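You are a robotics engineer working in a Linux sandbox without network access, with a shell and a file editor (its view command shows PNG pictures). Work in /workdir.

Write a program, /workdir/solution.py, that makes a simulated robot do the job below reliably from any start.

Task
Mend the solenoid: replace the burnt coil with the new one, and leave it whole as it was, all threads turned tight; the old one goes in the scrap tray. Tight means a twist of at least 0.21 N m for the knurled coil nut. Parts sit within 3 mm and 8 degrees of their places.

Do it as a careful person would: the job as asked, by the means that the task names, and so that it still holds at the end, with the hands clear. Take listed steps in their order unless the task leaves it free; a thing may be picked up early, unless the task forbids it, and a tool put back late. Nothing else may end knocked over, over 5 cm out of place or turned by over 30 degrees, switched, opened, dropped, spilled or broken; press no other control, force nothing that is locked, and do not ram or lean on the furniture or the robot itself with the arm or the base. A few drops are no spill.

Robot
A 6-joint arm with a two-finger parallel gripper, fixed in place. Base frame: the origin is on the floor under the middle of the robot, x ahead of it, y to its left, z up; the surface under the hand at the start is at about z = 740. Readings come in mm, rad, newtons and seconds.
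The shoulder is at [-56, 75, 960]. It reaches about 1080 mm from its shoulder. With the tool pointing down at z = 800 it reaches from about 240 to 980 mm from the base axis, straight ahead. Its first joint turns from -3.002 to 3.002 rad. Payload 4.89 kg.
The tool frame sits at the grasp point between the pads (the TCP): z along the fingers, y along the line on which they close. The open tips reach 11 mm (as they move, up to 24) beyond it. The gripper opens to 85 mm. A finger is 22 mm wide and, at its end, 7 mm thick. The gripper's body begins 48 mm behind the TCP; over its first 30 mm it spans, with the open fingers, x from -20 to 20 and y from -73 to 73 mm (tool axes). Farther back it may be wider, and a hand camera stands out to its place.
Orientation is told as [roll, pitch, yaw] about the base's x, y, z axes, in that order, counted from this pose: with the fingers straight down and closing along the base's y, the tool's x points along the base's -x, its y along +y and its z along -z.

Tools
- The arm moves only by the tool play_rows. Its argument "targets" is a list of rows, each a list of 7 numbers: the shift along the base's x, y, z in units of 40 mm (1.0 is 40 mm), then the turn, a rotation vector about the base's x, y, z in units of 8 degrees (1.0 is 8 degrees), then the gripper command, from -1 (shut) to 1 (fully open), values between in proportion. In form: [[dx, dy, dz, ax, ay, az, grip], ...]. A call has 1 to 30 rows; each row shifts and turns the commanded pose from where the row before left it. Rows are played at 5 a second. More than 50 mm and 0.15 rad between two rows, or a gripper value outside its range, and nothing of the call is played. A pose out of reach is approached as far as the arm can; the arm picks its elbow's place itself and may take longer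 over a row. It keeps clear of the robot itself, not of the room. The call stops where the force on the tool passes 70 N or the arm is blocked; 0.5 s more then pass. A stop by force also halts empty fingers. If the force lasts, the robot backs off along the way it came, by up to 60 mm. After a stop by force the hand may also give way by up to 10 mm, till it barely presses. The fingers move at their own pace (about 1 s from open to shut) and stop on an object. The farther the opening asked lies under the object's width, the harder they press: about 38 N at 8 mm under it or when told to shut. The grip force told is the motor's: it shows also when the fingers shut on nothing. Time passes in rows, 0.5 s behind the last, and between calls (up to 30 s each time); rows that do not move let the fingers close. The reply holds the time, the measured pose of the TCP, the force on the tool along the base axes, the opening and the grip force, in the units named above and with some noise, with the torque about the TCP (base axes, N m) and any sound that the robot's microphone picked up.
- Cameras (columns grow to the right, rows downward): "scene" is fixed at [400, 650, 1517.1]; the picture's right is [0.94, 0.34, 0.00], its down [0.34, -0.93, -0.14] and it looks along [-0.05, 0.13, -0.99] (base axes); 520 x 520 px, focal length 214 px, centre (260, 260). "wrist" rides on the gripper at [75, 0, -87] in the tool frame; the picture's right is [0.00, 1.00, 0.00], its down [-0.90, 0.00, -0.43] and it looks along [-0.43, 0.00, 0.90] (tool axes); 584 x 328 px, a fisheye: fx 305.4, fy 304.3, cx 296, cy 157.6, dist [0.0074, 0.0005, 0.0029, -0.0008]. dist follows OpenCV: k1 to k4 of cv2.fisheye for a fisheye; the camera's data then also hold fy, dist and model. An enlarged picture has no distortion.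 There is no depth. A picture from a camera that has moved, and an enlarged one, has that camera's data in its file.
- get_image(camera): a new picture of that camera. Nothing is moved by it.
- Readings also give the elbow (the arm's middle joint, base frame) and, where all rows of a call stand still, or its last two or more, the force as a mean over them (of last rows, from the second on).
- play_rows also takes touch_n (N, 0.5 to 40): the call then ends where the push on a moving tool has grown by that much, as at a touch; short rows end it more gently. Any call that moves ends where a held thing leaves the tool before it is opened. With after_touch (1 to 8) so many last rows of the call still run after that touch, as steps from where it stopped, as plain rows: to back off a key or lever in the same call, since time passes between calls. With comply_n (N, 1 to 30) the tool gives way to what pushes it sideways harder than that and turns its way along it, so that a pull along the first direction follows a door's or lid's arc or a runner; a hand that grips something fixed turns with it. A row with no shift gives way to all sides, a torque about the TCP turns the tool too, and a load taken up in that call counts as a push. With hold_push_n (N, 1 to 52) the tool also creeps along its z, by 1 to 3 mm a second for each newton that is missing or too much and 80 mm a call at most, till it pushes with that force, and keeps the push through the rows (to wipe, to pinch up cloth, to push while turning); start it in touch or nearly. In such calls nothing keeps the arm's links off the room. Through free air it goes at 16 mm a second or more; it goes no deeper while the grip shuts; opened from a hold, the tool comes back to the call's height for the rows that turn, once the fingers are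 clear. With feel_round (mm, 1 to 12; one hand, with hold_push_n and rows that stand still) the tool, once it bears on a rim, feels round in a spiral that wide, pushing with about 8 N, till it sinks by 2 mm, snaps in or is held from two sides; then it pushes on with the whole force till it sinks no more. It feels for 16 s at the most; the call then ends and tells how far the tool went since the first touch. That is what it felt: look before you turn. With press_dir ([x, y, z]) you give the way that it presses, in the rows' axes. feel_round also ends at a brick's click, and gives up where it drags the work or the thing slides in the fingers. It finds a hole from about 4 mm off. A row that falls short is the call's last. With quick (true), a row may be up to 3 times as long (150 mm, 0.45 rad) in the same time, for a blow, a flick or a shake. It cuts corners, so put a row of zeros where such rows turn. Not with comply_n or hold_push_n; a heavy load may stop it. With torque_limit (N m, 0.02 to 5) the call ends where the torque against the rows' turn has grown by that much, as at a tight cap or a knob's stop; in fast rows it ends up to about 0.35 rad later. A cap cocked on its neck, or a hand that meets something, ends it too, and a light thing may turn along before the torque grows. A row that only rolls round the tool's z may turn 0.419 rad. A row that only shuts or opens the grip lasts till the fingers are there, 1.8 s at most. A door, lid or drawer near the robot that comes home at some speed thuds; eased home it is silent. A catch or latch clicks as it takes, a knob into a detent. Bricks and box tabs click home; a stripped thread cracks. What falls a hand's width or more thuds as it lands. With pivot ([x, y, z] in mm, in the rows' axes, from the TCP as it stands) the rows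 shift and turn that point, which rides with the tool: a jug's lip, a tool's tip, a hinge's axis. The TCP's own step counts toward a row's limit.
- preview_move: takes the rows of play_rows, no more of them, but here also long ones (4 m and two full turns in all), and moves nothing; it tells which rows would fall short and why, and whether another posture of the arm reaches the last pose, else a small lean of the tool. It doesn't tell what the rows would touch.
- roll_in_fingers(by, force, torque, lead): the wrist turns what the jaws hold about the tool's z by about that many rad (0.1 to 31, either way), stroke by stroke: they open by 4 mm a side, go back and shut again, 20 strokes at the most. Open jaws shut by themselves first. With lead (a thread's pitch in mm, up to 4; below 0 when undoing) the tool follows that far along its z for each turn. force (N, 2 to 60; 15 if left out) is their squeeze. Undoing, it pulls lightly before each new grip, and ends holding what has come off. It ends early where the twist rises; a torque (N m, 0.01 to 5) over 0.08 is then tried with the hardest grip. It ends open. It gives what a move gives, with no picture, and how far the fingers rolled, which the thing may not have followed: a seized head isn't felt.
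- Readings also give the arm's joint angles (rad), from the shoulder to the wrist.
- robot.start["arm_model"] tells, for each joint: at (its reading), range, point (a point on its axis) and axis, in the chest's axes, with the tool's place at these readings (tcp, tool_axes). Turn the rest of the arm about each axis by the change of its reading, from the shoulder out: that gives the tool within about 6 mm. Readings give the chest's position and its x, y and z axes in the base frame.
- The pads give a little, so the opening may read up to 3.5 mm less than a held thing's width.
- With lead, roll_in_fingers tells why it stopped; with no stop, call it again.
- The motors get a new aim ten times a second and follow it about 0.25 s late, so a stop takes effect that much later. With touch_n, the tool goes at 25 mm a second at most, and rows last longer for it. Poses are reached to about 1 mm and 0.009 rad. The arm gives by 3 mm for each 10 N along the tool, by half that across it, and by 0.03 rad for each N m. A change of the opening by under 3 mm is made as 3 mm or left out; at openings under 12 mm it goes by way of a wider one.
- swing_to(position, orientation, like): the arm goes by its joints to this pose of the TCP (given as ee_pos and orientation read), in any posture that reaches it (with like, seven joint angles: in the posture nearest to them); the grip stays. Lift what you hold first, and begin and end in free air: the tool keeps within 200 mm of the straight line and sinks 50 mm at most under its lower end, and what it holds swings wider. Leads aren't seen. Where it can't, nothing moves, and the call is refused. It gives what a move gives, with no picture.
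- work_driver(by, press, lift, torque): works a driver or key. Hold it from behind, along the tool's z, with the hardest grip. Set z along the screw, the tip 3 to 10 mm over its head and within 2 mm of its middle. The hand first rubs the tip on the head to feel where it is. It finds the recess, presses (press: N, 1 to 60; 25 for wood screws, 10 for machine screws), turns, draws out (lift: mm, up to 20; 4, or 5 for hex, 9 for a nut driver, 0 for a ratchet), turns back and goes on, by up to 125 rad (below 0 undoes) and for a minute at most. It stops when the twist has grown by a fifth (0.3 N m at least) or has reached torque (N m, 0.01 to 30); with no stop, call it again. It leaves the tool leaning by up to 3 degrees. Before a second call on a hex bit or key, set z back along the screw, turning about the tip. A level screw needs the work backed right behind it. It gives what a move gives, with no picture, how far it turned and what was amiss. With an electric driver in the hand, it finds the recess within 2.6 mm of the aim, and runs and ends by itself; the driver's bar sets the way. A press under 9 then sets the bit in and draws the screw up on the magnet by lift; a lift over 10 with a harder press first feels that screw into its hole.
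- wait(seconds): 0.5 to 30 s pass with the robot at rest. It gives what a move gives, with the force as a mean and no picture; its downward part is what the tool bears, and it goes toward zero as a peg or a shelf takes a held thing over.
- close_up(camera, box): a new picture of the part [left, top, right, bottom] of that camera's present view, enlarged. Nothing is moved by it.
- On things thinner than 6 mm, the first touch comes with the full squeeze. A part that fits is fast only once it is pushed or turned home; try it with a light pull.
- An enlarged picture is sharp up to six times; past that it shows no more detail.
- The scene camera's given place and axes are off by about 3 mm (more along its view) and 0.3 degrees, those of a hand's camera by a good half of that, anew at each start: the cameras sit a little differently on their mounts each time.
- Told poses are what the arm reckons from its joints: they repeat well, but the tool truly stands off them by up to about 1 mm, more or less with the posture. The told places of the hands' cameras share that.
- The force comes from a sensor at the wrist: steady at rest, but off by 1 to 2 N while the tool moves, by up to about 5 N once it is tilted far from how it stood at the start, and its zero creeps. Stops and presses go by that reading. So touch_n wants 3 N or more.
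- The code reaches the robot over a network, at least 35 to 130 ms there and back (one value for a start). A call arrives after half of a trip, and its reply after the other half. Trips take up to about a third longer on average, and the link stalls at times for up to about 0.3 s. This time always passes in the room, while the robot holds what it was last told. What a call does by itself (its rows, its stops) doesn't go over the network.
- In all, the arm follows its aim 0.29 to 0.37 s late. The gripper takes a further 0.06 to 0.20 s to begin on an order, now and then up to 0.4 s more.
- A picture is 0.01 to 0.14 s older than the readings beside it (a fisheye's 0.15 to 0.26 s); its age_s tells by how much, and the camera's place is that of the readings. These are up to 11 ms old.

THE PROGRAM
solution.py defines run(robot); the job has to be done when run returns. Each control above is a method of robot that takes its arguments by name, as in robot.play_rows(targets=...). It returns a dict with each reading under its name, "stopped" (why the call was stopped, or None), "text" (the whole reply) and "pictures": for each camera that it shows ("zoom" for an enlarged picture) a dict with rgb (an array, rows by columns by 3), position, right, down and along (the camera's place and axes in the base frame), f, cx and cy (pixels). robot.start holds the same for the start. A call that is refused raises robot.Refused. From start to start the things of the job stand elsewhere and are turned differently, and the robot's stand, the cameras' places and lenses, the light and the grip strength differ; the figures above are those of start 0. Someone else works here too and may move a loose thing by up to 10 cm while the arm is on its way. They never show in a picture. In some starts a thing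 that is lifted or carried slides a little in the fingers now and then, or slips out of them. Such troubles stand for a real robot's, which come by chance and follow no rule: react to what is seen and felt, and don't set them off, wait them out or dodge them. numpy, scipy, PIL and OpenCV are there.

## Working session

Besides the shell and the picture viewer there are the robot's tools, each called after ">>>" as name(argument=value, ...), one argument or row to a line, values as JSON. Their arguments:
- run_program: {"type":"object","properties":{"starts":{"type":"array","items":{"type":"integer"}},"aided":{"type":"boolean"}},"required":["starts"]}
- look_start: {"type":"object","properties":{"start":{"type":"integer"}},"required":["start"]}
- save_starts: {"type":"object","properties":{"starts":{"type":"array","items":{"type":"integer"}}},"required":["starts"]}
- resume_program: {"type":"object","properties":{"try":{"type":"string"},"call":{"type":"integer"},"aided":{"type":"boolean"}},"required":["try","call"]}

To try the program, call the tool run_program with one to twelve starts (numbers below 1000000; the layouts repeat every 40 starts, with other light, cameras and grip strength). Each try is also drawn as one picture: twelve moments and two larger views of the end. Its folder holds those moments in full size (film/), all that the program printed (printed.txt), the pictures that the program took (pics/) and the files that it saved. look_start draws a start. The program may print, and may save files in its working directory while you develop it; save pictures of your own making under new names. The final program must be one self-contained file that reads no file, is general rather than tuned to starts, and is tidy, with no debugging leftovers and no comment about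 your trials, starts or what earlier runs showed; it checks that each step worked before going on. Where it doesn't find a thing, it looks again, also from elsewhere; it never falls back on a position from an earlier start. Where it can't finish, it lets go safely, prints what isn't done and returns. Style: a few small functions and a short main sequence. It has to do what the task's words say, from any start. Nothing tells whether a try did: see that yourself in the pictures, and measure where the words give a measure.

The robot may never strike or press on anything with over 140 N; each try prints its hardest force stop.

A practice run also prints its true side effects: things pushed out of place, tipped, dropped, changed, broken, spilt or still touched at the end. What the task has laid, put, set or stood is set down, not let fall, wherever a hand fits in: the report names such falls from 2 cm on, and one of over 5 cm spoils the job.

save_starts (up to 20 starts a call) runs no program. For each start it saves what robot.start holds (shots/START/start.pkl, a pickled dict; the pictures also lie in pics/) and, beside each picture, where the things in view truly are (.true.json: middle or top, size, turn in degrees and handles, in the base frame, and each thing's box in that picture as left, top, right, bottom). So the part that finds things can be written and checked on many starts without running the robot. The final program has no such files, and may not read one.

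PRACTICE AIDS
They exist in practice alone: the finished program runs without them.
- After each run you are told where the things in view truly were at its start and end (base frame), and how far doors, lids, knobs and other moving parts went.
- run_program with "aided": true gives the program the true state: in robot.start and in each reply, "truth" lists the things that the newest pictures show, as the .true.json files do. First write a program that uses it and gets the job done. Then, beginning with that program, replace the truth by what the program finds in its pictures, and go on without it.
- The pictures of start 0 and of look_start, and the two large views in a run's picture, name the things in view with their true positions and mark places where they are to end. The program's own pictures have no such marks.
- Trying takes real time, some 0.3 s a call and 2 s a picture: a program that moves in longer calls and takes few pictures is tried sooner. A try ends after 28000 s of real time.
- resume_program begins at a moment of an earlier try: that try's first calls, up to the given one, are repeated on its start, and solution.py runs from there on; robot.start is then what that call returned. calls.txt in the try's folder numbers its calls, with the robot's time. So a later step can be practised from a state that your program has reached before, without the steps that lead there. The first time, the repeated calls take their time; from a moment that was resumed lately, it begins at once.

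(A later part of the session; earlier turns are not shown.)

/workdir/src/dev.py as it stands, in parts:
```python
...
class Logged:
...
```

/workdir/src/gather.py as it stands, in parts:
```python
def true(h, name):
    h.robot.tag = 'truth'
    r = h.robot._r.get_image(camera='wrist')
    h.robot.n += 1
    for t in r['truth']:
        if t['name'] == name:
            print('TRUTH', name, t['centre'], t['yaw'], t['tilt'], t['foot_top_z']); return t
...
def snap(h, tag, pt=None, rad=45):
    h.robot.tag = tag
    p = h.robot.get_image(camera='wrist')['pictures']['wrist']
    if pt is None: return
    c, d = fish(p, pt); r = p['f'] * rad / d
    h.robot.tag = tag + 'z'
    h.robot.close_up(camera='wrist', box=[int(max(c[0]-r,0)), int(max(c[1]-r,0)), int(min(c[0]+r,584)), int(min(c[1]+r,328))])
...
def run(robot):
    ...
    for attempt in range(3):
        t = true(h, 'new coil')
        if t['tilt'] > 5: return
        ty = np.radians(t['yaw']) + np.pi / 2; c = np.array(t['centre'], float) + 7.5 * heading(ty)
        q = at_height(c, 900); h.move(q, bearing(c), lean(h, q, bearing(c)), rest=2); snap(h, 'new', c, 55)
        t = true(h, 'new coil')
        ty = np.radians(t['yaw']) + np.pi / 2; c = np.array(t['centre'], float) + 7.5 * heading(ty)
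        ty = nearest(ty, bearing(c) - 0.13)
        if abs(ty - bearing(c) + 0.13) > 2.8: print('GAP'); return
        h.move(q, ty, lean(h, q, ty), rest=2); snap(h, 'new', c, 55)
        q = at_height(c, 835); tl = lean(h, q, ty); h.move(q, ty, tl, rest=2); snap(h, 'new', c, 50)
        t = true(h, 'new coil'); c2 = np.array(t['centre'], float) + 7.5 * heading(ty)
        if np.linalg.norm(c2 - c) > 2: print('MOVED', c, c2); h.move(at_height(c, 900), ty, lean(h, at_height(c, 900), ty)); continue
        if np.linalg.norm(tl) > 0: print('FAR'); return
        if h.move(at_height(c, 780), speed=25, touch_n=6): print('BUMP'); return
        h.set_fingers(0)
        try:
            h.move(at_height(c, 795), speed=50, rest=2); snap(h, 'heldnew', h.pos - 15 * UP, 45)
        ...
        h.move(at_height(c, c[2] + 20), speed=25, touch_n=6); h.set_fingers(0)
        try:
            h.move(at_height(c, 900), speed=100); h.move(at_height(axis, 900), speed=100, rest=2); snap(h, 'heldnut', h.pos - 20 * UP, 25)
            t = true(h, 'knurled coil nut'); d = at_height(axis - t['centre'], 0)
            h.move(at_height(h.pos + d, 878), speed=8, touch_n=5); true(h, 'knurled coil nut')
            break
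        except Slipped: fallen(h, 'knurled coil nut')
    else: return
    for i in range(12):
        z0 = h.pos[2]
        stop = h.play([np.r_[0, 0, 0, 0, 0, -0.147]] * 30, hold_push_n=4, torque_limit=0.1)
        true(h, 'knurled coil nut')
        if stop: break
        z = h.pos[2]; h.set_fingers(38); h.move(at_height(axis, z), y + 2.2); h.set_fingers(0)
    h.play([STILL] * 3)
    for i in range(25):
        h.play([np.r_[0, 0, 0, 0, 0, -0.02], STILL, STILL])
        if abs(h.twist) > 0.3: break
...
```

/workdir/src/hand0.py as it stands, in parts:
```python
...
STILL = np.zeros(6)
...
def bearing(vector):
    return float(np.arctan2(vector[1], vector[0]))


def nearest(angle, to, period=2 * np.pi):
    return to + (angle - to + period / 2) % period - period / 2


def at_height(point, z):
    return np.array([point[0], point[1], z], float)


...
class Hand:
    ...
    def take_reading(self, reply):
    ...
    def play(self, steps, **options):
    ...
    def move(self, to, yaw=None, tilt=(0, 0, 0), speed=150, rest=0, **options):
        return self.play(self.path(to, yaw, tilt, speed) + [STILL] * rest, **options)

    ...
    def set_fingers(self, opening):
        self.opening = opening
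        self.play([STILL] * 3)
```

>>> run_program(
  starts=[4,9,11],
  aided=true,
)

```text
start 4: the program ran to its end; ended at 405 s after 201 calls; force stops 0; side effects: none; picture: runs/009_start4/film.png
truly, at the start (base frame, mm): new coil middle [496.0, 484.0, 762.0], turned 101.0 degrees; knurled coil nut middle [643.0, 502.0, 860.0], turned -45.0 degrees; burnt coil middle [638.0, 497.0, 832.0], turned -45.0 degrees; scrap tray top [806.0, 368.0, 744.0], turned -45.0 degrees
truly, at the end (base frame, mm): new coil middle [638.0, 497.0, 832.0], turned -45.0 degrees; knurled coil nut middle [643.0, 502.0, 864.0], turned 140.0 degrees; burnt coil middle [765.0, 384.0, 766.0], turned -45.0 degrees; scrap tray top [806.0, 368.0, 744.0], turned -45.0 degrees; scrap tray middle [806.0, 368.0, 755.0], turned -45.0 degrees; leaflet middle [791.0, 745.0, 873.0], turned -46.0 degrees
0.26, 1.23] T[-0.08, 0.06, 0.06] w28.1 g35.6 
 #184 384.4 n=3 d=[0.0, 0.0, 0.0] r=[0.0, 0.0, -0.02]  -> [643.5, 502.6, 877.8] [0.0, 0.0, 1.358] F[0.07, 0.1, 1.34] T[-0.03, -0.07, 0.05] w28.1 g36.6 
 #185 385.7 n=3 d=[0.0, 0.0, 0.0] r=[0.0, 0.0, -0.02]  -> [643.5, 502.6, 877.8] [0.0, 0.0, 1.341] F[0.11, 0.24, 1.41] T[-0.06, 0.0, 0.06] w28.1 g35.3 
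 #186 387.1 n=3 d=[0.0, 0.0, 0.0] r=[0.0, 0.0, -0.02]  -> [643.6, 502.6, 877.8] [0.0, 0.0, 1.319] F[0.37, 0.17, 1.38] T[-0.06, 0.05, 0.05] w28.1 g36.2 
 #187 388.5 n=3 d=[0.0, 0.0, 0.0] r=[0.0, 0.0, -0.02]  -> [643.6, 502.6, 877.8] [0.0, 0.0, 1.297] F[0.47, 0.48, 0.21] T[-0.06, 0.05, 0.08] w28.1 g35.9 
 #188 389.9 n=3 d=[0.0, 0.0, 0.0] r=[0.0, 0.0, -0.02]  -> [643.6, 502.6, 877.8] [0.0, 0.0, 1.281] F[0.34, 0.24, 0.28] T[-0.07, -0.02, 0.07] w28.1 g36.2 
 #189 391.3 n=3 d=[0.0, 0.0, 0.0] r=[0.0, 0.0, -0.02]  -> [643.6, 502.6, 877.8] [0.0, 0.0, 1.255] F[0.35, 0.27, 0.22] T[-0.04, -0.04, 0.09] w28.1 g35.8 
 #190 392.7 n=3 d=[0.0, 0.0, 0.0] r=[0.0, 0.0, -0.02]  -> [643.6, 502.6, 877.8] [0.0, 0.0, 1.239] F[0.23, 0.28, 0.02] T[-0.08, -0.01, 0.11] w28.1 g35.2 
 #191 394.1 n=3 d=[0.0, 0.0, 0.0] r=[0.0, 0.0, -0.02]  -> [643.6, 502.6, 877.8] [0.0, 0.0, 1.22] F[0.29, 0.33, 0.07] T[-0.1, 0.05, 0.1] w28.1 g36.0 
 #192 395.5 n=3 d=[0.0, 0.0, 0.0] r=[0.0, 0.0, -0.02]  -> [643.6, 502.6, 877.8] [0.0, 0.0, 1.199] F[0.27, 0.22, 0.17] T[-0.08, 0.02, 0.1] w28.1 g35.7 
 #193 396.9 n=3 d=[0.0, 0.0, 0.0] r=[0.0, 0.0, -0.02]  -> [643.6, 502.6, 877.8] [0.0, 0.0, 1.182] F[0.17, 0.12, 0.34] T[0.0, 0.01, 0.09] w28.1 g36.0 
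 #194 398.3 n=3 d=[0.0, 0.0, 0.0] r=[0.0, 0.0, -0.02]  -> [643.6, 502.6, 877.8] [0.0, 0.0, 1.156] F[0.31, 0.05, 0.23] T[0.01, 0.0, 0.1] w28.1 g35.4 
 #195 399.7 n=3 d=[0.0, 0.0, 0.0] r=[0.0, 0.0, -0.02]  -> [643.6, 502.6, 877.8] [0.0, 0.0, 1.139] F[0.23, 0.13, 0.15] T[-0.04, 0.03, 0.09] w28.1 g36.0 
 #196 401.1 n=3 d=[0.0, 0.0, 0.0] r=[0.0, 0.0, -0.02]  -> [643.6, 502.6, 877.8] [0.0, 0.0, 1.119] F[0.33, 0.45, 0.11] T[-0.04, 0.04, 0.09] w28.1 g35.7 
 #197 402.9 n=3 d=[0.0, 0.0, 0.0] r=[0.0, 0.0, 0.0]  -> [643.6, 502.6, 877.8] [0.0, 0.0, 1.119] F[0.26, 0.54, 0.16] T[-0.1, 0.03, 0.03] w45.1 g0.0 
 #198 404.7 n=5 d=[-0.1, -0.6, 37.2] r=[0.0, -0.0, -0.33]  -> [643.7, 502.9, 914.8] [-0.002, -0.002, 0.78] F[0.11, 0.4, -0.39] T[-0.03, 0.07, 0.0] w45.1 g0.1 
 #199 get_image done {'camera': 'wrist'}
 #200 close_up donez {'camera': 'wrist', 'box': [206, 68, 382, 244]}
TRUTH knurled coil nut [643.0, 502.0, 864.0] 140.0 0 [858.0, 871.0]

start 9: the program ran to its end; ended at 371 s after 195 calls; force stops 0; side effects: none; picture: runs/009_start9/film.png
truly, at the start (base frame, mm): new coil middle [462.0, 634.0, 762.0], turned -14.0 degrees; knurled coil nut middle [573.0, 643.0, 860.0], turned -45.0 degrees; burnt coil middle [567.0, 638.0, 832.0], turned -45.0 degrees; scrap tray top [735.0, 509.0, 744.0], turned -45.0 degrees
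truly, at the end (base frame, mm): new coil middle [568.0, 639.0, 832.0], turned -45.0 degrees; knurled coil nut middle [573.0, 643.0, 865.0], turned -63.0 degrees; burnt coil middle [695.0, 526.0, 766.0], turned -45.0 degrees; scrap tray top [735.0, 509.0, 744.0], turned -45.0 degrees; scrap tray middle [735.0, 509.0, 755.0], turned -45.0 degrees; leaflet middle [661.0, 898.0, 873.0], turned -35.0 degrees
 #178 350.3 n=3 d=[0.0, 0.0, 0.0] r=[0.0, 0.0, -0.02]  -> [573.9, 643.3, 877.5] [0.0, 0.0, -0.279] F[-0.58, 0.27, 0.38] T[-0.02, -0.06, 0.04] w27.8 g42.4 
 #179 351.6 n=3 d=[0.0, 0.0, 0.0] r=[0.0, 0.0, -0.02]  -> [573.9, 643.3, 877.5] [0.0, 0.0, -0.297] F[-0.3, 0.34, 0.21] T[-0.03, -0.02, 0.04] w27.8 g41.6 
 #180 352.9 n=3 d=[0.0, 0.0, 0.0] r=[0.0, 0.0, -0.02]  -> [573.9, 643.3, 877.5] [0.0, 0.0, -0.319] F[-0.56, -0.2, 0.46] T[0.06, -0.09, 0.04] w27.8 g41.5 
 #181 354.2 n=3 d=[0.0, 0.0, 0.0] r=[0.0, 0.0, -0.02]  -> [573.9, 643.3, 877.5] [0.002, -0.002, -0.335] F[-0.1, 0.02, 0.18] T[-0.03, 0.01, 0.04] w27.8 g41.5 
 #182 355.5 n=3 d=[0.0, 0.0, 0.0] r=[0.0, 0.0, -0.02]  -> [573.9, 643.3, 877.5] [0.0, 0.0, -0.36] F[-0.27, -0.17, 0.04] T[0.04, -0.02, 0.05] w27.8 g41.7 
 #183 356.8 n=3 d=[0.0, 0.0, 0.0] r=[0.0, 0.0, -0.02]  -> [573.9, 643.3, 877.5] [0.0, 0.0, -0.377] F[-0.31, -0.19, 0.08] T[0.04, -0.03, 0.06] w27.8 g41.6 
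 #184 358.1 n=3 d=[0.0, 0.0, 0.0] r=[0.0, 0.0, -0.02]  -> [573.9, 643.3, 877.5] [0.002, 0.0, -0.396] F[-0.42, 0.24, 0.53] T[-0.04, -0.06, 0.06] w27.8 g41.8 
 #185 359.4 n=3 d=[0.0, 0.0, 0.0] r=[0.0, 0.0, -0.02]  -> [573.9, 643.3, 877.5] [0.0, 0.0, -0.416] F[-0.5, 0.03, 0.26] T[-0.01, -0.04, 0.06] w27.8 g41.6 
 #186 360.7 n=3 d=[0.0, 0.0, 0.0] r=[0.0, 0.0, -0.02]  -> [573.9, 643.3, 877.5] [0.0, 0.0, -0.44] F[-0.45, 0.14, 0.35] T[0.0, -0.08, 0.03] w27.8 g41.2 
 #187 362.0 n=3 d=[0.0, 0.0, 0.0] r=[0.0, 0.0, -0.02]  -> [573.9, 643.3, 877.5] [0.0, 0.0, -0.457] F[-0.39, 0.1, 0.34] T[0.0, -0.05, 0.03] w27.8 g41.9 
 #188 363.3 n=3 d=[0.0, 0.0, 0.0] r=[0.0, 0.0, -0.02]  -> [573.9, 643.2, 877.5] [0.0, 0.0, -0.477] F[-0.09, -0.1, 0.69] T[0.02, -0.04, 0.04] w27.8 g41.8 
 #189 364.6 n=3 d=[0.0, 0.0, 0.0] r=[0.0, 0.0, -0.02]  -> [573.8, 643.2, 877.5] [0.002, 0.0, -0.498] F[0.09, -0.13, 0.43] T[-0.02, 0.03, 0.03] w27.8 g41.9 
 #190 365.9 n=3 d=[0.0, 0.0, 0.0] r=[0.0, 0.0, -0.02]  -> [573.8, 643.2, 877.5] [0.002, 0.0, -0.517] F[-0.12, -0.09, 0.08] T[0.03, -0.01, 0.04] w27.8 g41.5 
 #191 367.6 n=3 d=[0.0, 0.0, 0.0] r=[0.0, 0.0, 0.0]  -> [573.8, 643.2, 877.5] [0.0, 0.0, -0.517] F[-0.12, 0.01, -0.36] T[-0.02, -0.01, 0.01] w45.5 g0.0 
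 #192 370.9 n=13 d=[-1.1, 0.2, 37.5] r=[-0.0, -0.0, 1.3]  -> [572.6, 643.4, 914.9] [0.002, -0.003, 0.778] F[-0.63, 0.1, 0.06] T[0.0, -0.09, 0.0] w45.5 g0.0 
 #193 get_image done {'camera': 'wrist'}
 #194 close_up donez {'camera': 'wrist', 'box': [208, 68, 384, 244]}
TRUTH knurled coil nut [573.0, 643.0, 865.0] -63.0 0 [859.0, 872.0]

start 11: the program ran to its end; ended at 429 s after 202 calls; force stops 0; side effects: none; picture: runs/009_start11/film.png
truly, at the start (base frame, mm): new coil middle [476.0, 580.0, 762.0], turned 60.0 degrees; knurled coil nut middle [643.0, 502.0, 860.0], turned -45.0 degrees; burnt coil middle [638.0, 497.0, 832.0], turned -45.0 degrees; scrap tray top [806.0, 368.0, 744.0], turned -45.0 degrees
truly, at the end (base frame, mm): new coil middle [638.0, 497.0, 832.0], turned -45.0 degrees; knurled coil nut middle [643.0, 502.0, 860.0], turned 88.0 degrees; burnt coil middle [765.0, 384.0, 766.0], turned -45.0 degrees; scrap tray top [806.0, 368.0, 744.0], turned -45.0 degrees; scrap tray middle [806.0, 368.0, 755.0], turned -45.0 degrees; leaflet middle [811.0, 760.0, 873.0], turned -31.0 degrees
52]  -> [644.0, 501.3, 879.8] [-0.004, 0.002, 2.986] F[0.7, 0.0, -0.3] T[-0.01, 0.07, 0.0] w37.6 g0.0 
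 #186 407.9 n=3 d=[0.0, 0.0, 0.0] r=[0.0, 0.0, 0.0]  -> [643.8, 501.7, 879.9] [-0.004, 0.002, 2.984] F[0.29, 1.05, 0.1] T[0.05, 0.04, -0.03] w27.7 g40.3 
 #187 413.2 n=30 d=[0.0, 0.0, 0.0] r=[0.0, 0.0, -4.41] {'hold_push_n': 4, 'torque_limit': 0.1} -> [643.8, 501.7, 879.3] [-0.003, 0.0, 0.864] F[-0.2, 1.0, -0.3] T[-0.05, -0.01, -0.02] w28.1 g40.6 {'stopped in row 17': 'the torque grew by the amount asked; the commanded pose is n'}
TRUTH knurled coil nut [643.0, 502.0, 861.0] 95.0 0 [854.0, 867.0]
 #189 414.6 n=3 d=[0.0, 0.0, 0.0] r=[0.0, 0.0, 0.0]  -> [643.8, 501.7, 879.3] [-0.004, 0.0, 0.874] F[-0.09, -0.01, -0.13] T[0.01, 0.04, -0.02] w28.1 g40.6 
 #190 416.0 n=3 d=[0.0, 0.0, 0.0] r=[0.0, 0.0, -0.02]  -> [643.8, 501.7, 879.3] [-0.003, 0.0, 0.857] F[0.15, -0.01, -0.48] T[0.01, 0.01, 0.03] w28.1 g40.9 
 #191 417.3 n=3 d=[0.0, 0.0, 0.0] r=[0.0, 0.0, -0.02]  -> [643.8, 501.7, 879.3] [-0.004, 0.0, 0.833] F[0.05, 0.19, -0.95] T[-0.02, -0.02, 0.01] w28.1 g40.6 
 #192 418.6 n=3 d=[0.0, 0.0, 0.0] r=[0.0, 0.0, -0.02]  -> [643.8, 501.7, 879.3] [-0.004, 0.0, 0.817] F[0.65, 0.1, -0.56] T[-0.07, 0.15, 0.03] w28.1 g41.1 
 #193 420.0 n=3 d=[0.0, 0.0, 0.0] r=[0.0, 0.0, -0.02]  -> [643.8, 501.7, 879.3] [-0.003, 0.0, 0.796] F[0.18, -0.03, -0.41] T[0.12, 0.23, 0.09] w28.1 g41.4 
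 #194 421.3 n=3 d=[0.0, 0.0, 0.0] r=[0.0, 0.0, -0.02]  -> [643.8, 501.7, 879.3] [-0.004, 0.002, 0.78] F[0.39, 0.18, -0.48] T[-0.16, -0.18, 0.08] w28.1 g40.7 
 #195 422.6 n=3 d=[0.0, 0.0, 0.0] r=[0.0, 0.0, -0.02]  -> [643.8, 501.7, 879.3] [-0.004, 0.002, 0.757] F[0.55, -0.5, -0.19] T[0.08, 0.14, 0.1] w28.1 g41.1 
 #196 424.0 n=3 d=[0.0, 0.0, 0.0] r=[0.0, 0.0, -0.02]  -> [643.8, 501.7, 879.3] [-0.004, 0.002, 0.742] F[0.36, -0.63, -0.07] T[0.15, 0.07, 0.29] w28.1 g41.0 
 #197 425.3 n=3 d=[0.0, 0.0, 0.0] r=[0.0, 0.0, -0.02]  -> [643.8, 501.7, 879.3] [-0.002, 0.002, 0.721] F[1.16, -0.77, -0.24] T[0.11, 0.13, 0.32] w28.1 g40.8 
 #198 427.1 n=3 d=[0.0, 0.0, 0.0] r=[0.0, 0.0, 0.0]  -> [643.8, 501.7, 879.3] [-0.002, 0.002, 0.712] F[1.09, -0.62, -0.24] T[0.09, 0.13, 0.0] w45.6 g0.0 
 #199 428.6 n=4 d=[-0.3, 0.3, 35.7] r=[0.0, 0.0, 0.07]  -> [643.2, 502.3, 914.4] [-0.002, 0.0, 0.78] F[0.29, 0.12, -0.34] T[-0.08, 0.07, 0.0] w45.6 g0.2 
 #200 get_image done {'camera': 'wrist'}
 #201 close_up donez {'camera': 'wrist', 'box': [208, 72, 383, 247]}
TRUTH knurled coil nut [643.0, 502.0, 860.0] 88.0 0 [854.0, 867.0]
```

```bash
cd /workdir; for s in 4 9 11; do echo == $s; grep -nE "strokes|FELL|MOVED|axis" runs/009_start$s/printed.txt; done; sed -n '/heldnewz/,$p' runs/009_start4/printed.txt | grep -v "r=\[0.0, 0.0, -0.02\]" | grep -v "get_image\|close_up" | sed "s/'hold_push_n': 4, 'torque_limit': 0.1/hp/; s/d=\[0.0, 0.0, 0.0\] //; s/r=\[-*0.0, -*0.0, -*0.0\] //" | cut -c1-190 | head -70
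```

```text
== 4
2:axis [643.46717088 502.04581464   0.        ] [643.30330086 502.30330086 832.        ]
63:strokes 9
== 9
2:axis [572.75649276 643.46717088   0.        ] [572.30330086 643.30330086 832.        ]
63:strokes 9
== 11
2:axis [643.46717088 502.04581464   0.        ] [643.30330086 502.30330086 832.        ]
63:strokes 9
 #110 217.9 n=6 d=[0.1, 0.1, 119.9]  -> [488.1, 482.5, 915.4] [-0.003, -0.003, -2.95] F[-0.1, 0.5, -1.9] T[-0.07, -0.01, 0.01] w40.1 g35.2 
 #111 223.1 n=22 d=[155.0, 19.5, -0.1] r=[-0.0, -0.0, -2.55]  -> [643.0, 502.6, 915.0] [0.002, 0.004, 0.787] F[-0.42, 0.38, -1.39] T[-0.03, -0.08, 0.02] w40.1 g35.6 
TRUTH new coil [638.0, 497.0, 897.0] -45.0 0 [875.0, 919.0]
 #115 224.7 n=2 d=[-0.2, 0.1, -4.0]  -> [642.9, 502.5, 911.0] [0.002, 0.004, 0.789] F[-0.3, 0.1, -1.1] T[0.0, -0.05, 0.04] w40.1 g35.6 
 #116 230.2 n=24 d=[0.0, 0.0, -69.0] {'touch_n': 12} -> [643.0, 502.4, 850.3] [0.002, 0.002, 0.787] F[0.5, 0.4, 0.6] T[-0.06, -0.07, 0.04] w40.1 g36.1 {'stopped in row 24': 'the force on the
TRUTH new coil [638.0, 497.0, 832.0] -45.0 0 [810.0, 854.0]
 #118 232.1 n=3  -> [643.0, 502.4, 850.3] [0.002, 0.002, 0.789] F[-0.23, 0.43, 0.63] T[-0.07, -0.07, 0.05] w56.9 g0.1 
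 #119 234.3 n=7 d=[0.5, -0.4, 54.7]  -> [642.5, 502.2, 904.3] [0.002, 0.002, 0.789] F[-0.18, 0.62, -0.12] T[-0.07, 0.02, 0.01] w56.9 g0.0 
TRUTH new coil [638.0, 497.0, 832.0] -45.0 0 [810.0, 854.0]
TRUTH knurled coil nut [609.0, 381.0, 746.0] 69.0 0 [740.0, 753.0]
 #124 236.6 n=3  -> [642.4, 502.2, 904.4] [-0.007, 0.002, 0.789] F[-0.11, 0.27, -0.26] T[-0.01, -0.03, 0.02] w44.9 g0.2 
 #125 240.9 n=17 d=[-33.9, -121.1, 0.3] r=[0.0, 0.0, 2.2]  -> [608.7, 381.3, 904.4] [-0.007, -0.002, 2.986] F[0.5, 0.8, 0.7] T[-0.1, 0.06, 0.01] w44.9 g0.0 
 #126 242.9 n=6 d=[0.1, -0.1, -94.8]  -> [608.6, 381.1, 809.2] [0.0, 0.002, 2.986] F[0.1, 0.4, 0.79] T[-0.05, 0.0, 0.04] w44.9 g0.1 
TRUTH knurled coil nut [609.0, 381.0, 746.0] 69.0 0 [740.0, 753.0]
 #130 245.9 n=9 d=[0.1, -0.0, -43.8] {'touch_n': 6} -> [609.3, 381.5, 765.7] [0.0, 0.002, 2.986] F[-0.2, 0.2, 0.8] T[-0.04, -0.05, 0.04] w44.9 g0.2 
 #131 247.9 n=3  -> [609.2, 381.6, 765.7] [0.0, 0.002, 2.986] F[-0.26, 0.17, 0.89] T[0.02, 0.0, 0.04] w28.1 g36.0 
 #132 250.1 n=7 d=[-0.1, -0.3, 134.2]  -> [608.5, 381.1, 900.5] [0.0, 0.002, 2.986] F[0.0, 0.4, -0.8] T[-0.05, -0.01, 0.02] w28.1 g35.6 
 #133 252.7 n=9 d=[34.6, 121.0, -0.2]  -> [643.2, 502.1, 899.9] [0.0, 0.002, 2.986] F[0.0, 0.4, -0.16] T[0.01, -0.08, 0.03] w28.1 g34.8 
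TRUTH knurled coil nut [643.0, 502.0, 881.0] 69.0 0 [874.0, 887.0]
 #137 255.4 n=14 d=[0.3, 0.1, -22.0] {'touch_n': 5} -> [643.3, 502.3, 890.3] [0.0, 0.002, 2.986] F[0.4, -0.1, 0.6] T[0.02, 0.04, 0.05] w28.1 g35.5 {'stopped in row 8': 'the force on the tool
TRUTH knurled coil nut [643.0, 502.0, 871.0] 69.0 0 [864.0, 877.0]
 #139 262.7 n=30 r=[0.0, 0.0, -4.41] {hp} -> [643.3, 502.1, 889.1] [0.002, 0.002, -1.426] F[0.5, -0.2, 3.6] T[0.02, 0.04, 0.05] w28.1 g35.6 
TRUTH knurled coil nut [643.0, 502.0, 870.0] 176.0 0 [863.0, 876.0]
 #141 264.5 n=3  -> [643.2, 502.0, 888.1] [0.002, 0.002, -1.426] F[0.08, 0.19, 1.19] T[0.0, 0.0, 0.04] w37.7 g0.0 
 #142 271.2 n=30 d=[0.2, 0.0, 0.9] r=[-0.0, -0.0, 3.89]  -> [643.0, 502.2, 888.2] [-0.002, -0.005, 2.466] F[0.0, 0.4, 0.1] T[-0.04, -0.03, 0.03] w37.7 g0.0 
 #143 272.9 n=4 d=[0.0, 0.0, 0.1] r=[-0.0, 0.0, 0.52]  -> [643.0, 502.3, 888.3] [-0.002, -0.005, 2.985] F[0.4, -0.3, 0.3] T[0.03, 0.04, 0.02] w37.7 g0.1 
 #144 274.6 n=3  -> [643.0, 502.1, 888.3] [0.0, -0.005, 2.985] F[0.14, -0.98, 0.34] T[-0.01, 0.0, 0.03] w27.6 g35.6 
 #145 284.6 n=30 r=[0.0, 0.0, -4.41] {hp} -> [643.3, 502.0, 887.1] [-0.002, -0.007, -1.424] F[-0.6, -0.7, 4.3] T[-0.02, 0.05, 0.06] w27.6 g36.1 
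TRUTH knurled coil nut [643.0, 502.0, 868.0] -76.0 0 [862.0, 875.0]
 #147 287.0 n=3  -> [643.3, 502.0, 887.1] [-0.002, -0.007, -1.424] F[0.1, 0.18, 0.39] T[-0.04, 0.03, 0.04] w37.9 g0.1 
 #148 293.8 n=30 d=[0.2, -0.0, -0.6] r=[0.01, 0.01, 3.89]  -> [643.2, 502.8, 885.5] [0.0, 0.003, 2.468] F[-0.4, -0.3, 0.2] T[0.05, -0.07, 0.03] w37.9 g0.0 
 #149 295.4 n=4 d=[0.0, -0.0, -0.1] r=[0.0, 0.0, 0.52]  -> [643.0, 502.8, 885.4] [0.0, 0.003, 2.984] F[0.2, 0.5, 0.0] T[-0.09, 0.04, 0.03] w37.9 g0.0 
 #150 297.2 n=3  -> [643.0, 502.4, 885.4] [0.002, 0.003, 2.984] F[-0.16, -0.94, 0.37] T[-0.12, 0.03, 0.02] w27.6 g35.4 
 #151 306.8 n=30 r=[0.0, 0.0, -4.41] {hp} -> [643.2, 501.7, 884.5] [0.001, 0.001, -1.424] F[1.5, -2.3, 4.0] T[-0.04, 0.04, 0.04] w27.6 g35.3 
TRUTH knurled coil nut [643.0, 502.0, 867.0] 31.0 0 [861.0, 874.0]
 #153 309.4 n=3  -> [643.2, 501.7, 884.5] [0.001, 0.001, -1.424] F[0.07, 0.14, 0.31] T[-0.03, 0.01, 0.02] w37.7 g0.0 
 #154 316.2 n=30 d=[0.3, -0.1, -0.4] r=[-0.0, -0.0, 3.89]  -> [642.5, 502.4, 882.7] [0.002, -0.003, 2.463] F[-0.2, 0.4, 0.5] T[-0.06, -0.04, 0.02] w37.9 g0.0 
 #155 317.8 n=4 d=[0.0, -0.0, -0.1] r=[-0.0, 0.0, 0.52]  -> [642.5, 502.5, 882.7] [0.002, -0.004, 2.983] F[0.2, 0.2, 0.4] T[-0.04, 0.04, 0.02] w37.9 g0.0 
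 #156 319.6 n=3  -> [642.5, 502.4, 882.8] [0.003, -0.004, 2.983] F[0.09, -0.16, 0.63] T[-0.09, 0.03, -0.01] w28.1 g35.5 
 #157 329.6 n=30 r=[0.0, 0.0, -4.41] {hp} -> [643.2, 501.5, 881.4] [0.002, -0.005, -1.429] F[-0.2, -3.8, 3.1] T[0.03, 0.04, 0.05] w28.1 g35.8 
TRUTH knurled coil nut [643.0, 502.0, 866.0] 138.0 0 [859.0, 872.0]
 #159 331.9 n=3  -> [643.2, 501.4, 881.4] [0.002, -0.004, -1.429] F[0.54, 0.24, 0.67] T[-0.05, 0.08, 0.02] w37.7 g0.2 
 #160 338.7 n=30 d=[0.2, 0.5, 0.0] r=[-0.0, 0.01, 3.89]  -> [643.7, 502.7, 880.4] [-0.005, 0.002, 2.471] F[0.1, 0.2, 0.1] T[-0.02, 0.01, 0.04] w37.7 g0.0 
 #161 340.4 n=4 d=[0.0, 0.1, 0.0] r=[0.0, 0.0, 0.52]  -> [643.2, 502.3, 880.4] [-0.007, 0.002, 2.988] F[0.5, 0.0, 0.0] T[0.0, 0.06, 0.02] w37.7 g0.1 
 #162 342.2 n=3  -> [643.2, 502.2, 880.3] [-0.005, 0.002, 2.986] F[0.19, -0.44, 0.08] T[-0.06, 0.03, 0.02] w28.1 g36.1 
 #163 349.4 n=30 r=[0.0, 0.0, -4.41] {hp} -> [643.3, 502.1, 879.1] [-0.001, 0.002, -1.415] F[0.3, -0.1, 3.2] T[0.01, 0.04, 0.05] w28.1 g35.7 
TRUTH knurled coil nut [643.0, 502.0, 865.0] -114.0 0 [858.0, 871.0]
 #165 351.3 n=3  -> [643.4, 502.0, 878.2] [-0.002, 0.002, -1.419] F[0.1, 0.19, 1.02] T[0.0, 0.02, 0.03] w37.7 g0.0 
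 #166 358.1 n=30 d=[0.1, -0.0, 0.2] r=[0.01, -0.01, 3.89]  -> [643.0, 502.2, 878.1] [0.003, 0.0, 2.468] F[0.3, 0.7, 0.4] T[-0.11, 0.05, 0.03] w37.7 g0.0 
 #167 359.7 n=4 d=[0.0, -0.0, 0.0] r=[-0.0, -0.0, 0.52]  -> [643.0, 502.2, 878.1] [0.003, 0.0, 2.981] F[0.1, 0.2, 0.6] T[0.0, 0.0, 0.03] w37.7 g0.0 
 #168 361.5 n=3  -> [643.0, 502.3, 878.3] [0.003, 0.0, 2.981] F[0.24, 0.27, 0.71] T[0.05, -0.01, 0.02] w28.1 g35.9 
 #169 364.7 n=30 r=[0.0, 0.0, -4.41] {hp} -> [643.4, 502.6, 877.9] [0.0, 0.0, 1.609] F[0.2, 0.3, 1.8] T[-0.04, -0.03, 0.0] w28.1 g36.1 {'stopped in row 12': 'the torque grew by the amount as
TRUTH knurled coil nut [643.0, 502.0, 864.0] 168.0 0 [858.0, 871.0]
 #171 366.2 n=3  -> [643.4, 502.6, 877.9] [0.0, 0.0, 1.62] F[0.25, 0.13, 0.83] T[-0.02, 0.0, -0.01] w28.1 g35.7 
 #197 402.9 n=3  -> [643.6, 502.6, 877.8] [0.0, 0.0, 1.119] F[0.26, 0.54, 0.16] T[-0.1, 0.03, 0.03] w45.1 g0.0 
 #198 404.7 n=5 d=[-0.1, -0.6, 37.2] r=[0.0, -0.0, -0.33]  -> [643.7, 502.9, 914.8] [-0.002, -0.002, 0.78] F[0.11, 0.4, -0.39] T[-0.03, 0.07, 0.0] w45.1 g0.1 
TRUTH knurled coil nut [643.0, 502.0, 864.0] 140.0 0 [858.0, 871.0]
```

```bash
cd /workdir/src; cat hand0.py dev.py > ../solution.py; cat >> ../solution.py <<'EOF'
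def run(robot):
    h = Hand(Logged(robot))
    h.set_fingers(0)
    print('undo')
    for i in range(8): h.play([np.r_[0, 0, 0, 0, 0, 0.01], STILL, STILL])
    h.play([np.r_[0, 0, 0, 0, 0, 0.1]] * 4 + [STILL] * 2)
    print('slow with limit')
    h.play([np.r_[0, 0, 0, 0, 0, -0.03]] * 30, torque_limit=0.15)
    h.play([STILL] * 3)
    print('steps')
    for i in range(30): h.play([np.r_[0, 0, 0, 0, 0, -0.012], STILL, STILL])
    h.play([STILL] * 10)
    h.set_fingers(38); h.set_fingers(0)
    print('undo')
    for i in range(8): h.play([np.r_[0, 0, 0, 0, 0, 0.01], STILL, STILL])
    h.set_fingers(38)
EOF
```

```text
(no output)
```

>>> resume_program(
  try="009_start11",
  call=198,
  aided=true,
)

```text
start 11: the program ran to its end; ended at 506 s after 54 calls; force stops 0; side effects: none; picture: runs/010_start11/film.png
truly, at the start (base frame, mm): new coil middle [476.0, 580.0, 762.0], turned 60.0 degrees; knurled coil nut middle [643.0, 502.0, 860.0], turned -45.0 degrees; burnt coil middle [638.0, 497.0, 832.0], turned -45.0 degrees; scrap tray top [806.0, 368.0, 744.0], turned -45.0 degrees
truly, at the end (base frame, mm): new coil middle [638.0, 497.0, 832.0], turned -45.0 degrees; knurled coil nut middle [643.0, 502.0, 860.0], turned 89.0 degrees; burnt coil middle [765.0, 384.0, 766.0], turned -45.0 degrees; scrap tray middle [806.0, 368.0, 755.0], turned -45.0 degrees; leaflet middle [811.0, 760.0, 873.0], turned -31.0 degrees
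40.9 
 #39 482.8 n=3 d=[0.0, 0.0, 0.0] r=[0.0, 0.0, -0.01]  -> [643.5, 501.6, 878.6] [-0.003, 0.007, 0.431] F[-0.01, -0.34, 0.43] T[0.14, 0.03, 0.25] w28.1 g40.8 
 #40 484.2 n=3 d=[0.0, 0.0, 0.0] r=[0.0, 0.0, -0.01]  -> [643.5, 501.6, 878.6] [-0.004, 0.007, 0.419] F[-0.06, -0.22, 0.38] T[0.16, 0.04, 0.16] w28.1 g40.7 
 #41 485.5 n=3 d=[0.0, 0.0, 0.0] r=[0.0, 0.0, -0.01]  -> [643.4, 501.6, 878.6] [-0.007, 0.003, 0.407] F[0.17, -0.14, 0.28] T[-0.08, -0.01, 0.17] w28.1 g40.9 
 #42 486.8 n=3 d=[0.0, 0.0, 0.0] r=[0.0, 0.0, -0.01]  -> [643.4, 501.6, 878.6] [-0.005, 0.003, 0.394] F[0.31, -0.48, 0.0] T[0.08, 0.06, 0.23] w28.1 g40.8 
 #43 489.6 n=10 d=[0.0, 0.0, 0.0] r=[0.0, 0.0, 0.0]  -> [643.4, 501.6, 878.6] [-0.005, 0.003, 0.389] F[0.11, -0.57, 0.07] T[0.3, 0.11, -0.04] w28.1 g41.1 
 #44 491.3 n=3 d=[0.0, 0.0, 0.0] r=[0.0, 0.0, 0.0]  -> [643.4, 501.6, 878.6] [-0.005, 0.003, 0.389] F[0.25, -0.34, -0.08] T[0.03, 0.04, 0.0] w38.0 g0.0 
 #45 493.2 n=3 d=[0.0, 0.0, 0.0] r=[0.0, 0.0, 0.0]  -> [643.4, 501.6, 878.6] [-0.004, 0.003, 0.389] F[0.33, -0.43, 0.09] T[0.0, 0.05, 0.11] w28.1 g40.3 
undo
 #46 494.6 n=3 d=[0.0, 0.0, 0.0] r=[0.0, 0.0, 0.01]  -> [643.2, 501.5, 878.6] [-0.004, 0.003, 0.391] F[0.33, -0.32, 0.18] T[0.2, 0.1, -0.29] w28.1 g40.4 
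 #47 495.9 n=3 d=[0.0, 0.0, 0.0] r=[0.0, 0.0, 0.01]  -> [643.3, 501.5, 878.6] [-0.003, 0.003, 0.4] F[0.33, -0.26, 0.02] T[0.09, 0.06, -0.39] w28.1 g41.2 
 #48 497.2 n=3 d=[0.0, 0.0, 0.0] r=[0.0, 0.0, 0.01]  -> [643.3, 501.4, 878.6] [-0.003, 0.003, 0.408] F[0.32, -0.23, 0.05] T[-0.12, -0.06, -0.31] w28.1 g40.4 
 #49 498.6 n=3 d=[0.0, 0.0, 0.0] r=[0.0, 0.0, 0.01]  -> [643.3, 501.4, 878.6] [-0.004, 0.004, 0.419] F[0.35, -0.26, 0.03] T[0.09, 0.07, -0.2] w28.1 g40.6 
 #50 499.9 n=3 d=[0.0, 0.0, 0.0] r=[0.0, 0.0, 0.01]  -> [643.3, 501.4, 878.6] [-0.004, 0.003, 0.431] F[0.38, -0.35, 0.04] T[0.01, 0.01, -0.32] w28.1 g40.6 
 #51 501.3 n=3 d=[0.0, 0.0, 0.0] r=[0.0, 0.0, 0.01]  -> [643.3, 501.4, 878.5] [-0.004, 0.004, 0.443] F[0.56, -0.43, -0.23] T[0.34, 0.14, -0.17] w28.1 g40.6 
 #52 502.6 n=3 d=[0.0, 0.0, 0.0] r=[0.0, 0.0, 0.01]  -> [643.3, 501.4, 878.5] [-0.003, 0.003, 0.448] F[0.59, -0.47, -0.19] T[0.26, 0.13, -0.26] w28.1 g40.6 
 #53 503.9 n=3 d=[0.0, 0.0, 0.0] r=[0.0, 0.0, 0.01]  -> [643.3, 501.4, 878.5] [-0.002, 0.004, 0.464] F[0.41, -0.27, -0.08] T[0.09, 0.03, -0.23] w28.1 g40.8 
 #54 505.7 n=3 d=[0.0, 0.0, 0.0] r=[0.0, 0.0, 0.0]  -> [643.3, 501.4, 878.5] [-0.002, 0.004, 0.473] F[0.34, -0.25, -0.22] T[0.04, 0.03, 0.0] w37.6 g0.1
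```

```bash
cd /workdir; sed -E 's/ #[0-9]+ [0-9.]+ n=[0-9]+ d=[^]]*\] r=\[[^,]*,[^,]*,//; s/-> \[[^]]*\] \[[^,]*,[^,]*,//; s/F\[[^]]*\] T\[[^,]*,[^,]*,/T/' runs/010_start11/printed.txt | cut -c1-120
```

```text
 0.0]   0.712] T -0.1] w28.1 g40.7 
undo
 0.01]   0.715] T -0.26] w28.1 g41.1 
 0.01]   0.731] T -0.19] w28.1 g40.6 
 0.01]   0.737] T -0.19] w28.1 g41.1 
 0.01]   0.754] T -0.15] w28.1 g40.4 
 0.01]   0.761] T 0.02] w28.1 g40.9 
 0.01]   0.77] T -0.11] w28.1 g40.6 
 0.01]   0.778] T -0.02] w28.1 g40.6 
 0.01]   0.796] T 0.01] w28.1 g41.1 
 0.4]   1.195] T -0.01] w28.1 g41.0 
slow with limit
 -0.9] {'torque_limit': 0.15}  0.746] T -0.2] w28.1 g41.2 {'stopped in row 17': 'the torque grew by the amount asked; th
 0.0]   0.753] T -0.17] w28.1 g40.1 
steps
 -0.01]   0.745] T 0.21] w28.1 g40.8 
 -0.01]   0.733] T 0.27] w28.1 g41.0 
 -0.01]   0.721] T 0.31] w28.1 g40.2 
 -0.01]   0.71] T 0.29] w28.1 g40.9 
 -0.01]   0.698] T 0.19] w28.1 g40.8 
 -0.01]   0.687] T 0.15] w28.1 g40.6 
 -0.01]   0.677] T 0.31] w28.1 g40.9 
 -0.01]   0.665] T 0.22] w28.1 g41.0 
 -0.01]   0.651] T 0.32] w27.7 g41.2 
 -0.01]   0.64] T 0.33] w27.7 g40.7 
 -0.01]   0.63] T 0.33] w27.7 g40.8 
 -0.01]   0.618] T 0.32] w27.7 g41.2 
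 -0.01]   0.604] T 0.29] w27.7 g41.1 
 -0.01]   0.595] T 0.34] w27.7 g40.8 
 -0.01]   0.578] T 0.37] w27.7 g40.2 
 -0.01]   0.567] T 0.38] w27.7 g41.0 
 -0.01]   0.559] T 0.22] w28.1 g40.9 
 -0.01]   0.546] T 0.38] w28.1 g41.0 
 -0.01]   0.534] T 0.33] w28.1 g41.4 
 -0.01]   0.522] T 0.31] w28.1 g40.7 
 -0.01]   0.513] T 0.37] w28.1 g40.9 
 -0.01]   0.494] T 0.33] w28.1 g41.0 
 -0.01]   0.482] T 0.21] w28.1 g40.7 
 -0.01]   0.471] T 0.2] w28.1 g40.6 
 -0.01]   0.461] T 0.3] w28.1 g40.4 
 -0.01]   0.443] T 0.22] w28.1 g40.9 
 -0.01]   0.431] T 0.25] w28.1 g40.8 
 -0.01]   0.419] T 0.16] w28.1 g40.7 
 -0.01]   0.407] T 0.17] w28.1 g40.9 
 -0.01]   0.394] T 0.23] w28.1 g40.8 
 0.0]   0.389] T -0.04] w28.1 g41.1 
 0.0]   0.389] T 0.0] w38.0 g0.0 
 0.0]   0.389] T 0.11] w28.1 g40.3 
undo
 0.01]   0.391] T -0.29] w28.1 g40.4 
 0.01]   0.4] T -0.39] w28.1 g41.2 
 0.01]   0.408] T -0.31] w28.1 g40.4 
 0.01]   0.419] T -0.2] w28.1 g40.6 
 0.01]   0.431] T -0.32] w28.1 g40.6 
 0.01]   0.443] T -0.17] w28.1 g40.6 
 0.01]   0.448] T -0.26] w28.1 g40.6 
 0.01]   0.464] T -0.23] w28.1 g40.8 
 0.0]   0.473] T 0.0] w37.6 g0.1 
```

```bash
cd /workdir/src; cat hand0.py dev.py > ../solution.py; cat >> ../solution.py <<'EOF'
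def ny(robot):
    for t in robot.get_image(camera='wrist')['truth']:
        if 'nut' in t['name']: return t['yaw']
def run(robot):
    h = Hand(robot)
    def step(a, n=1, tag=''):
        tw = []
        for k in range(n):
            h.play([np.r_[0, 0, 0, 0, 0, a]]); tw.append(h.twist)
        print(tag, 'hand %.1f' % np.degrees(h.yaw), 'nut', ny(robot), tw, h.reading.get('heard'))
    h.move(at_height(h.pos, 890)); h.move(at_height(h.pos, 880.3))
    h.set_fingers(0); step(0, 3, 'grip')
    step(0.1, 5, 'undo')
    step(-0.1, 3, 'on')
    for i in range(16): step(-0.012, 2, 'fine')
    step(0, 8, 'still')
    for i in range(3): step(-0.05, 5, 'slip')
    for i in range(8): step(0.012, 2, 'undo')
    step(0.1, 5, 'undo')
    r = robot.roll_in_fingers(by=3, lead=1.75, torque=0.3, force=30); print(r['text']); h.take_reading(r); h.aim, h.aim_axes = h.pos, h.axes
    h.opening = 40; step(0, 1, 'after')
    h.set_fingers(0)
    for i in range(8): step(0.012, 2, 'undo')
    h.set_fingers(40)
EOF
```

```text
(no output)
```

>>> resume_program(
  try="009_start11",
  call=198,
  aided=true,
)

```text
start 11: the program ran to its end; ended at 550 s after 151 calls; force stops 0; side effects: none; picture: runs/011_start11/film.png
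truly, at the start (base frame, mm): new coil middle [476.0, 580.0, 762.0], turned 60.0 degrees; knurled coil nut middle [643.0, 502.0, 860.0], turned -45.0 degrees; burnt coil middle [638.0, 497.0, 832.0], turned -45.0 degrees; scrap tray top [806.0, 368.0, 744.0], turned -45.0 degrees
truly, at the end (base frame, mm): new coil middle [638.0, 497.0, 832.0], turned -45.0 degrees; knurled coil nut middle [643.0, 502.0, 861.0], turned 97.0 degrees; burnt coil middle [765.0, 384.0, 766.0], turned -45.0 degrees; scrap tray top [806.0, 368.0, 744.0], turned -45.0 degrees; scrap tray middle [806.0, 368.0, 755.0], turned -45.0 degrees; leaflet middle [811.0, 760.0, 873.0], turned -31.0 degrees
grip hand 40.8 nut 88.0 [-0.02, 0.13, 0.11] None
undo hand 69.5 nut 117.0 [-0.02, -0.02, -0.01, -0.02, 0.0] None
on hand 52.5 nut 100.0 [0.02, 0.04, 0.03] None
fine hand 51.2 nut 98.0 [0.03, 0.03] None
fine hand 49.7 nut 97.0 [0.03, 0.03] None
fine hand 48.5 nut 96.0 [0.03, 0.02] None
fine hand 47.1 nut 94.0 [0.03, 0.03] None
fine hand 45.6 nut 93.0 [0.04, 0.03] None
fine hand 44.2 nut 91.0 [0.03, 0.08] None
fine hand 43.0 nut 90.0 [0.13, 0.14] None
fine hand 41.9 nut 89.0 [0.22, 0.18] None
fine hand 40.5 nut 89.0 [0.22, 0.28] None
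fine hand 39.1 nut 88.0 [0.28, 0.31] None
fine hand 37.8 nut 88.0 [0.32, 0.33] None
fine hand 36.6 nut 88.0 [0.35, 0.32] None
fine hand 35.1 nut 88.0 [0.34, 0.36] None
fine hand 33.8 nut 88.0 [0.37, 0.36] None
fine hand 32.2 nut 87.0 [0.38, 0.37] None
fine hand 31.2 nut 87.0 [0.37, 0.4] None
still hand 30.6 nut 87.0 [0.23, 0.27, 0.05, 0.01, 0.25, 0.18, 0.18, -0.04] None
slip hand 16.4 nut 87.0 [0.33, 0.27, 0.24, 0.28, 0.32] None
slip hand 2.5 nut 87.0 [0.3, 0.3, 0.31, 0.37, 0.39] None
slip hand -12.0 nut 86.0 [0.39, 0.32, 0.24, 0.23, 0.27] None
undo hand -11.7 nut 86.0 [-0.05, -0.3] None
undo hand -10.6 nut 87.0 [-0.34, -0.37] None
undo hand -9.3 nut 87.0 [-0.38, -0.35] None
undo hand -7.4 nut 88.0 [-0.3, -0.24] None
undo hand -6.2 nut 89.0 [-0.21, -0.08] None
undo hand -4.3 nut 91.0 [-0.12, -0.05] None
undo hand -3.0 nut 93.0 [0.0, -0.02] None
undo hand -1.5 nut 94.0 [-0.01, -0.03] None
undo hand 26.9 nut 123.0 [-0.04, -0.02, -0.02, -0.03, 0.0] None
time_s: 529.4
ee_pos: [643.4, 501.6, 880.4]
orientation: [0.0, 0.002, 0.662]
force: [-0.2, -1.0, 0.1]
mean force: [-0.12, -0.71, 0.14]
ft_torque: [0.14, -0.03, -0.01]
gripper_width: 41.4
grasp_force: 0.0
joint angles: [0.536, 0.763, 0.0, 1.185, 1.948, 1.571, -0.127]
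elbow: [309.0, 156.1, 1267.1]
chest position: [0.2, -0.1, 960.0]
chest axes: [[1.0, 0.0, 0.0], [0.0, 1.0, 0.0], [0.0, 0.0, 1.0]]
fingers rolled: 0.733
strokes: 2
stopped: the twist at the wrist rose to the torque asked for
after hand 37.9 nut 87.0 [-0.02] None
undo hand 38.6 nut 88.0 [-0.29, -0.32] None
undo hand 40.3 nut 89.0 [-0.28, -0.12] None
undo hand 41.7 nut 90.0 [-0.08, -0.14] None
undo hand 43.4 nut 92.0 [0.01, -0.04] None
undo hand 44.9 nut 93.0 [0.02, 0.01] None
undo hand 46.3 nut 95.0 [-0.02, -0.04] None
undo hand 47.6 nut 96.0 [-0.04, -0.03] None
undo hand 49.0 nut 97.0 [-0.03, -0.02] None
```

```bash
cd /workdir; cut -c1-200 runs/011_start11/printed.txt
```

```text
grip hand 40.8 nut 88.0 [-0.02, 0.13, 0.11] None
undo hand 69.5 nut 117.0 [-0.02, -0.02, -0.01, -0.02, 0.0] None
on hand 52.5 nut 100.0 [0.02, 0.04, 0.03] None
fine hand 51.2 nut 98.0 [0.03, 0.03] None
fine hand 49.7 nut 97.0 [0.03, 0.03] None
fine hand 48.5 nut 96.0 [0.03, 0.02] None
fine hand 47.1 nut 94.0 [0.03, 0.03] None
fine hand 45.6 nut 93.0 [0.04, 0.03] None
fine hand 44.2 nut 91.0 [0.03, 0.08] None
fine hand 43.0 nut 90.0 [0.13, 0.14] None
fine hand 41.9 nut 89.0 [0.22, 0.18] None
fine hand 40.5 nut 89.0 [0.22, 0.28] None
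fine hand 39.1 nut 88.0 [0.28, 0.31] None
fine hand 37.8 nut 88.0 [0.32, 0.33] None
fine hand 36.6 nut 88.0 [0.35, 0.32] None
fine hand 35.1 nut 88.0 [0.34, 0.36] None
fine hand 33.8 nut 88.0 [0.37, 0.36] None
fine hand 32.2 nut 87.0 [0.38, 0.37] None
fine hand 31.2 nut 87.0 [0.37, 0.4] None
still hand 30.6 nut 87.0 [0.23, 0.27, 0.05, 0.01, 0.25, 0.18, 0.18, -0.04] None
slip hand 16.4 nut 87.0 [0.33, 0.27, 0.24, 0.28, 0.32] None
slip hand 2.5 nut 87.0 [0.3, 0.3, 0.31, 0.37, 0.39] None
slip hand -12.0 nut 86.0 [0.39, 0.32, 0.24, 0.23, 0.27] None
undo hand -11.7 nut 86.0 [-0.05, -0.3] None
undo hand -10.6 nut 87.0 [-0.34, -0.37] None
undo hand -9.3 nut 87.0 [-0.38, -0.35] None
undo hand -7.4 nut 88.0 [-0.3, -0.24] None
undo hand -6.2 nut 89.0 [-0.21, -0.08] None
undo hand -4.3 nut 91.0 [-0.12, -0.05] None
undo hand -3.0 nut 93.0 [0.0, -0.02] None
undo hand -1.5 nut 94.0 [-0.01, -0.03] None
undo hand 26.9 nut 123.0 [-0.04, -0.02, -0.02, -0.03, 0.0] None
time_s: 529.4
ee_pos: [643.4, 501.6, 880.4]
orientation: [0.0, 0.002, 0.662]
force: [-0.2, -1.0, 0.1]
mean force: [-0.12, -0.71, 0.14]
ft_torque: [0.14, -0.03, -0.01]
gripper_width: 41.4
grasp_force: 0.0
joint angles: [0.536, 0.763, 0.0, 1.185, 1.948, 1.571, -0.127]
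elbow: [309.0, 156.1, 1267.1]
chest position: [0.2, -0.1, 960.0]
chest axes: [[1.0, 0.0, 0.0], [0.0, 1.0, 0.0], [0.0, 0.0, 1.0]]
fingers rolled: 0.733
strokes: 2
stopped: the twist at the wrist rose to the torque asked for
after hand 37.9 nut 87.0 [-0.02] None
undo hand 38.6 nut 88.0 [-0.29, -0.32] None
undo hand 40.3 nut 89.0 [-0.28, -0.12] None
undo hand 41.7 nut 90.0 [-0.08, -0.14] None
undo hand 43.4 nut 92.0 [0.01, -0.04] None
undo hand 44.9 nut 93.0 [0.02, 0.01] None
undo hand 46.3 nut 95.0 [-0.02, -0.04] None
undo hand 47.6 nut 96.0 [-0.04, -0.03] None
undo hand 49.0 nut 97.0 [-0.03, -0.02] None
```

```bash
cd /workdir/src; python3 - <<'EOF'
s=open('gather.py').read()
i=s.index("    for i in range(12):\n        z0")
s=s[:i]+"    h.set_fingers(45); h.move(at_height(axis, 915), y, rest=2); snap(h, 'loose', at_height(axis, 850), 50); true(h, 'knurled coil nut')\n"
s=s.replace("""        if abs(ty - bearing(c) + 0.13) > 2.8: print('GAP'); return
""","""        if abs(ty - bearing(c) + 0.13) > 2.8: print('GAP'); ty = nearest(ty, bearing(c), np.pi); snap(h, 'new', c, 55); return
""")
open('gather.py','w').write(s)
EOF
cat hand0.py dev.py gather.py > ../solution.py
```

```text
(no output)
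```

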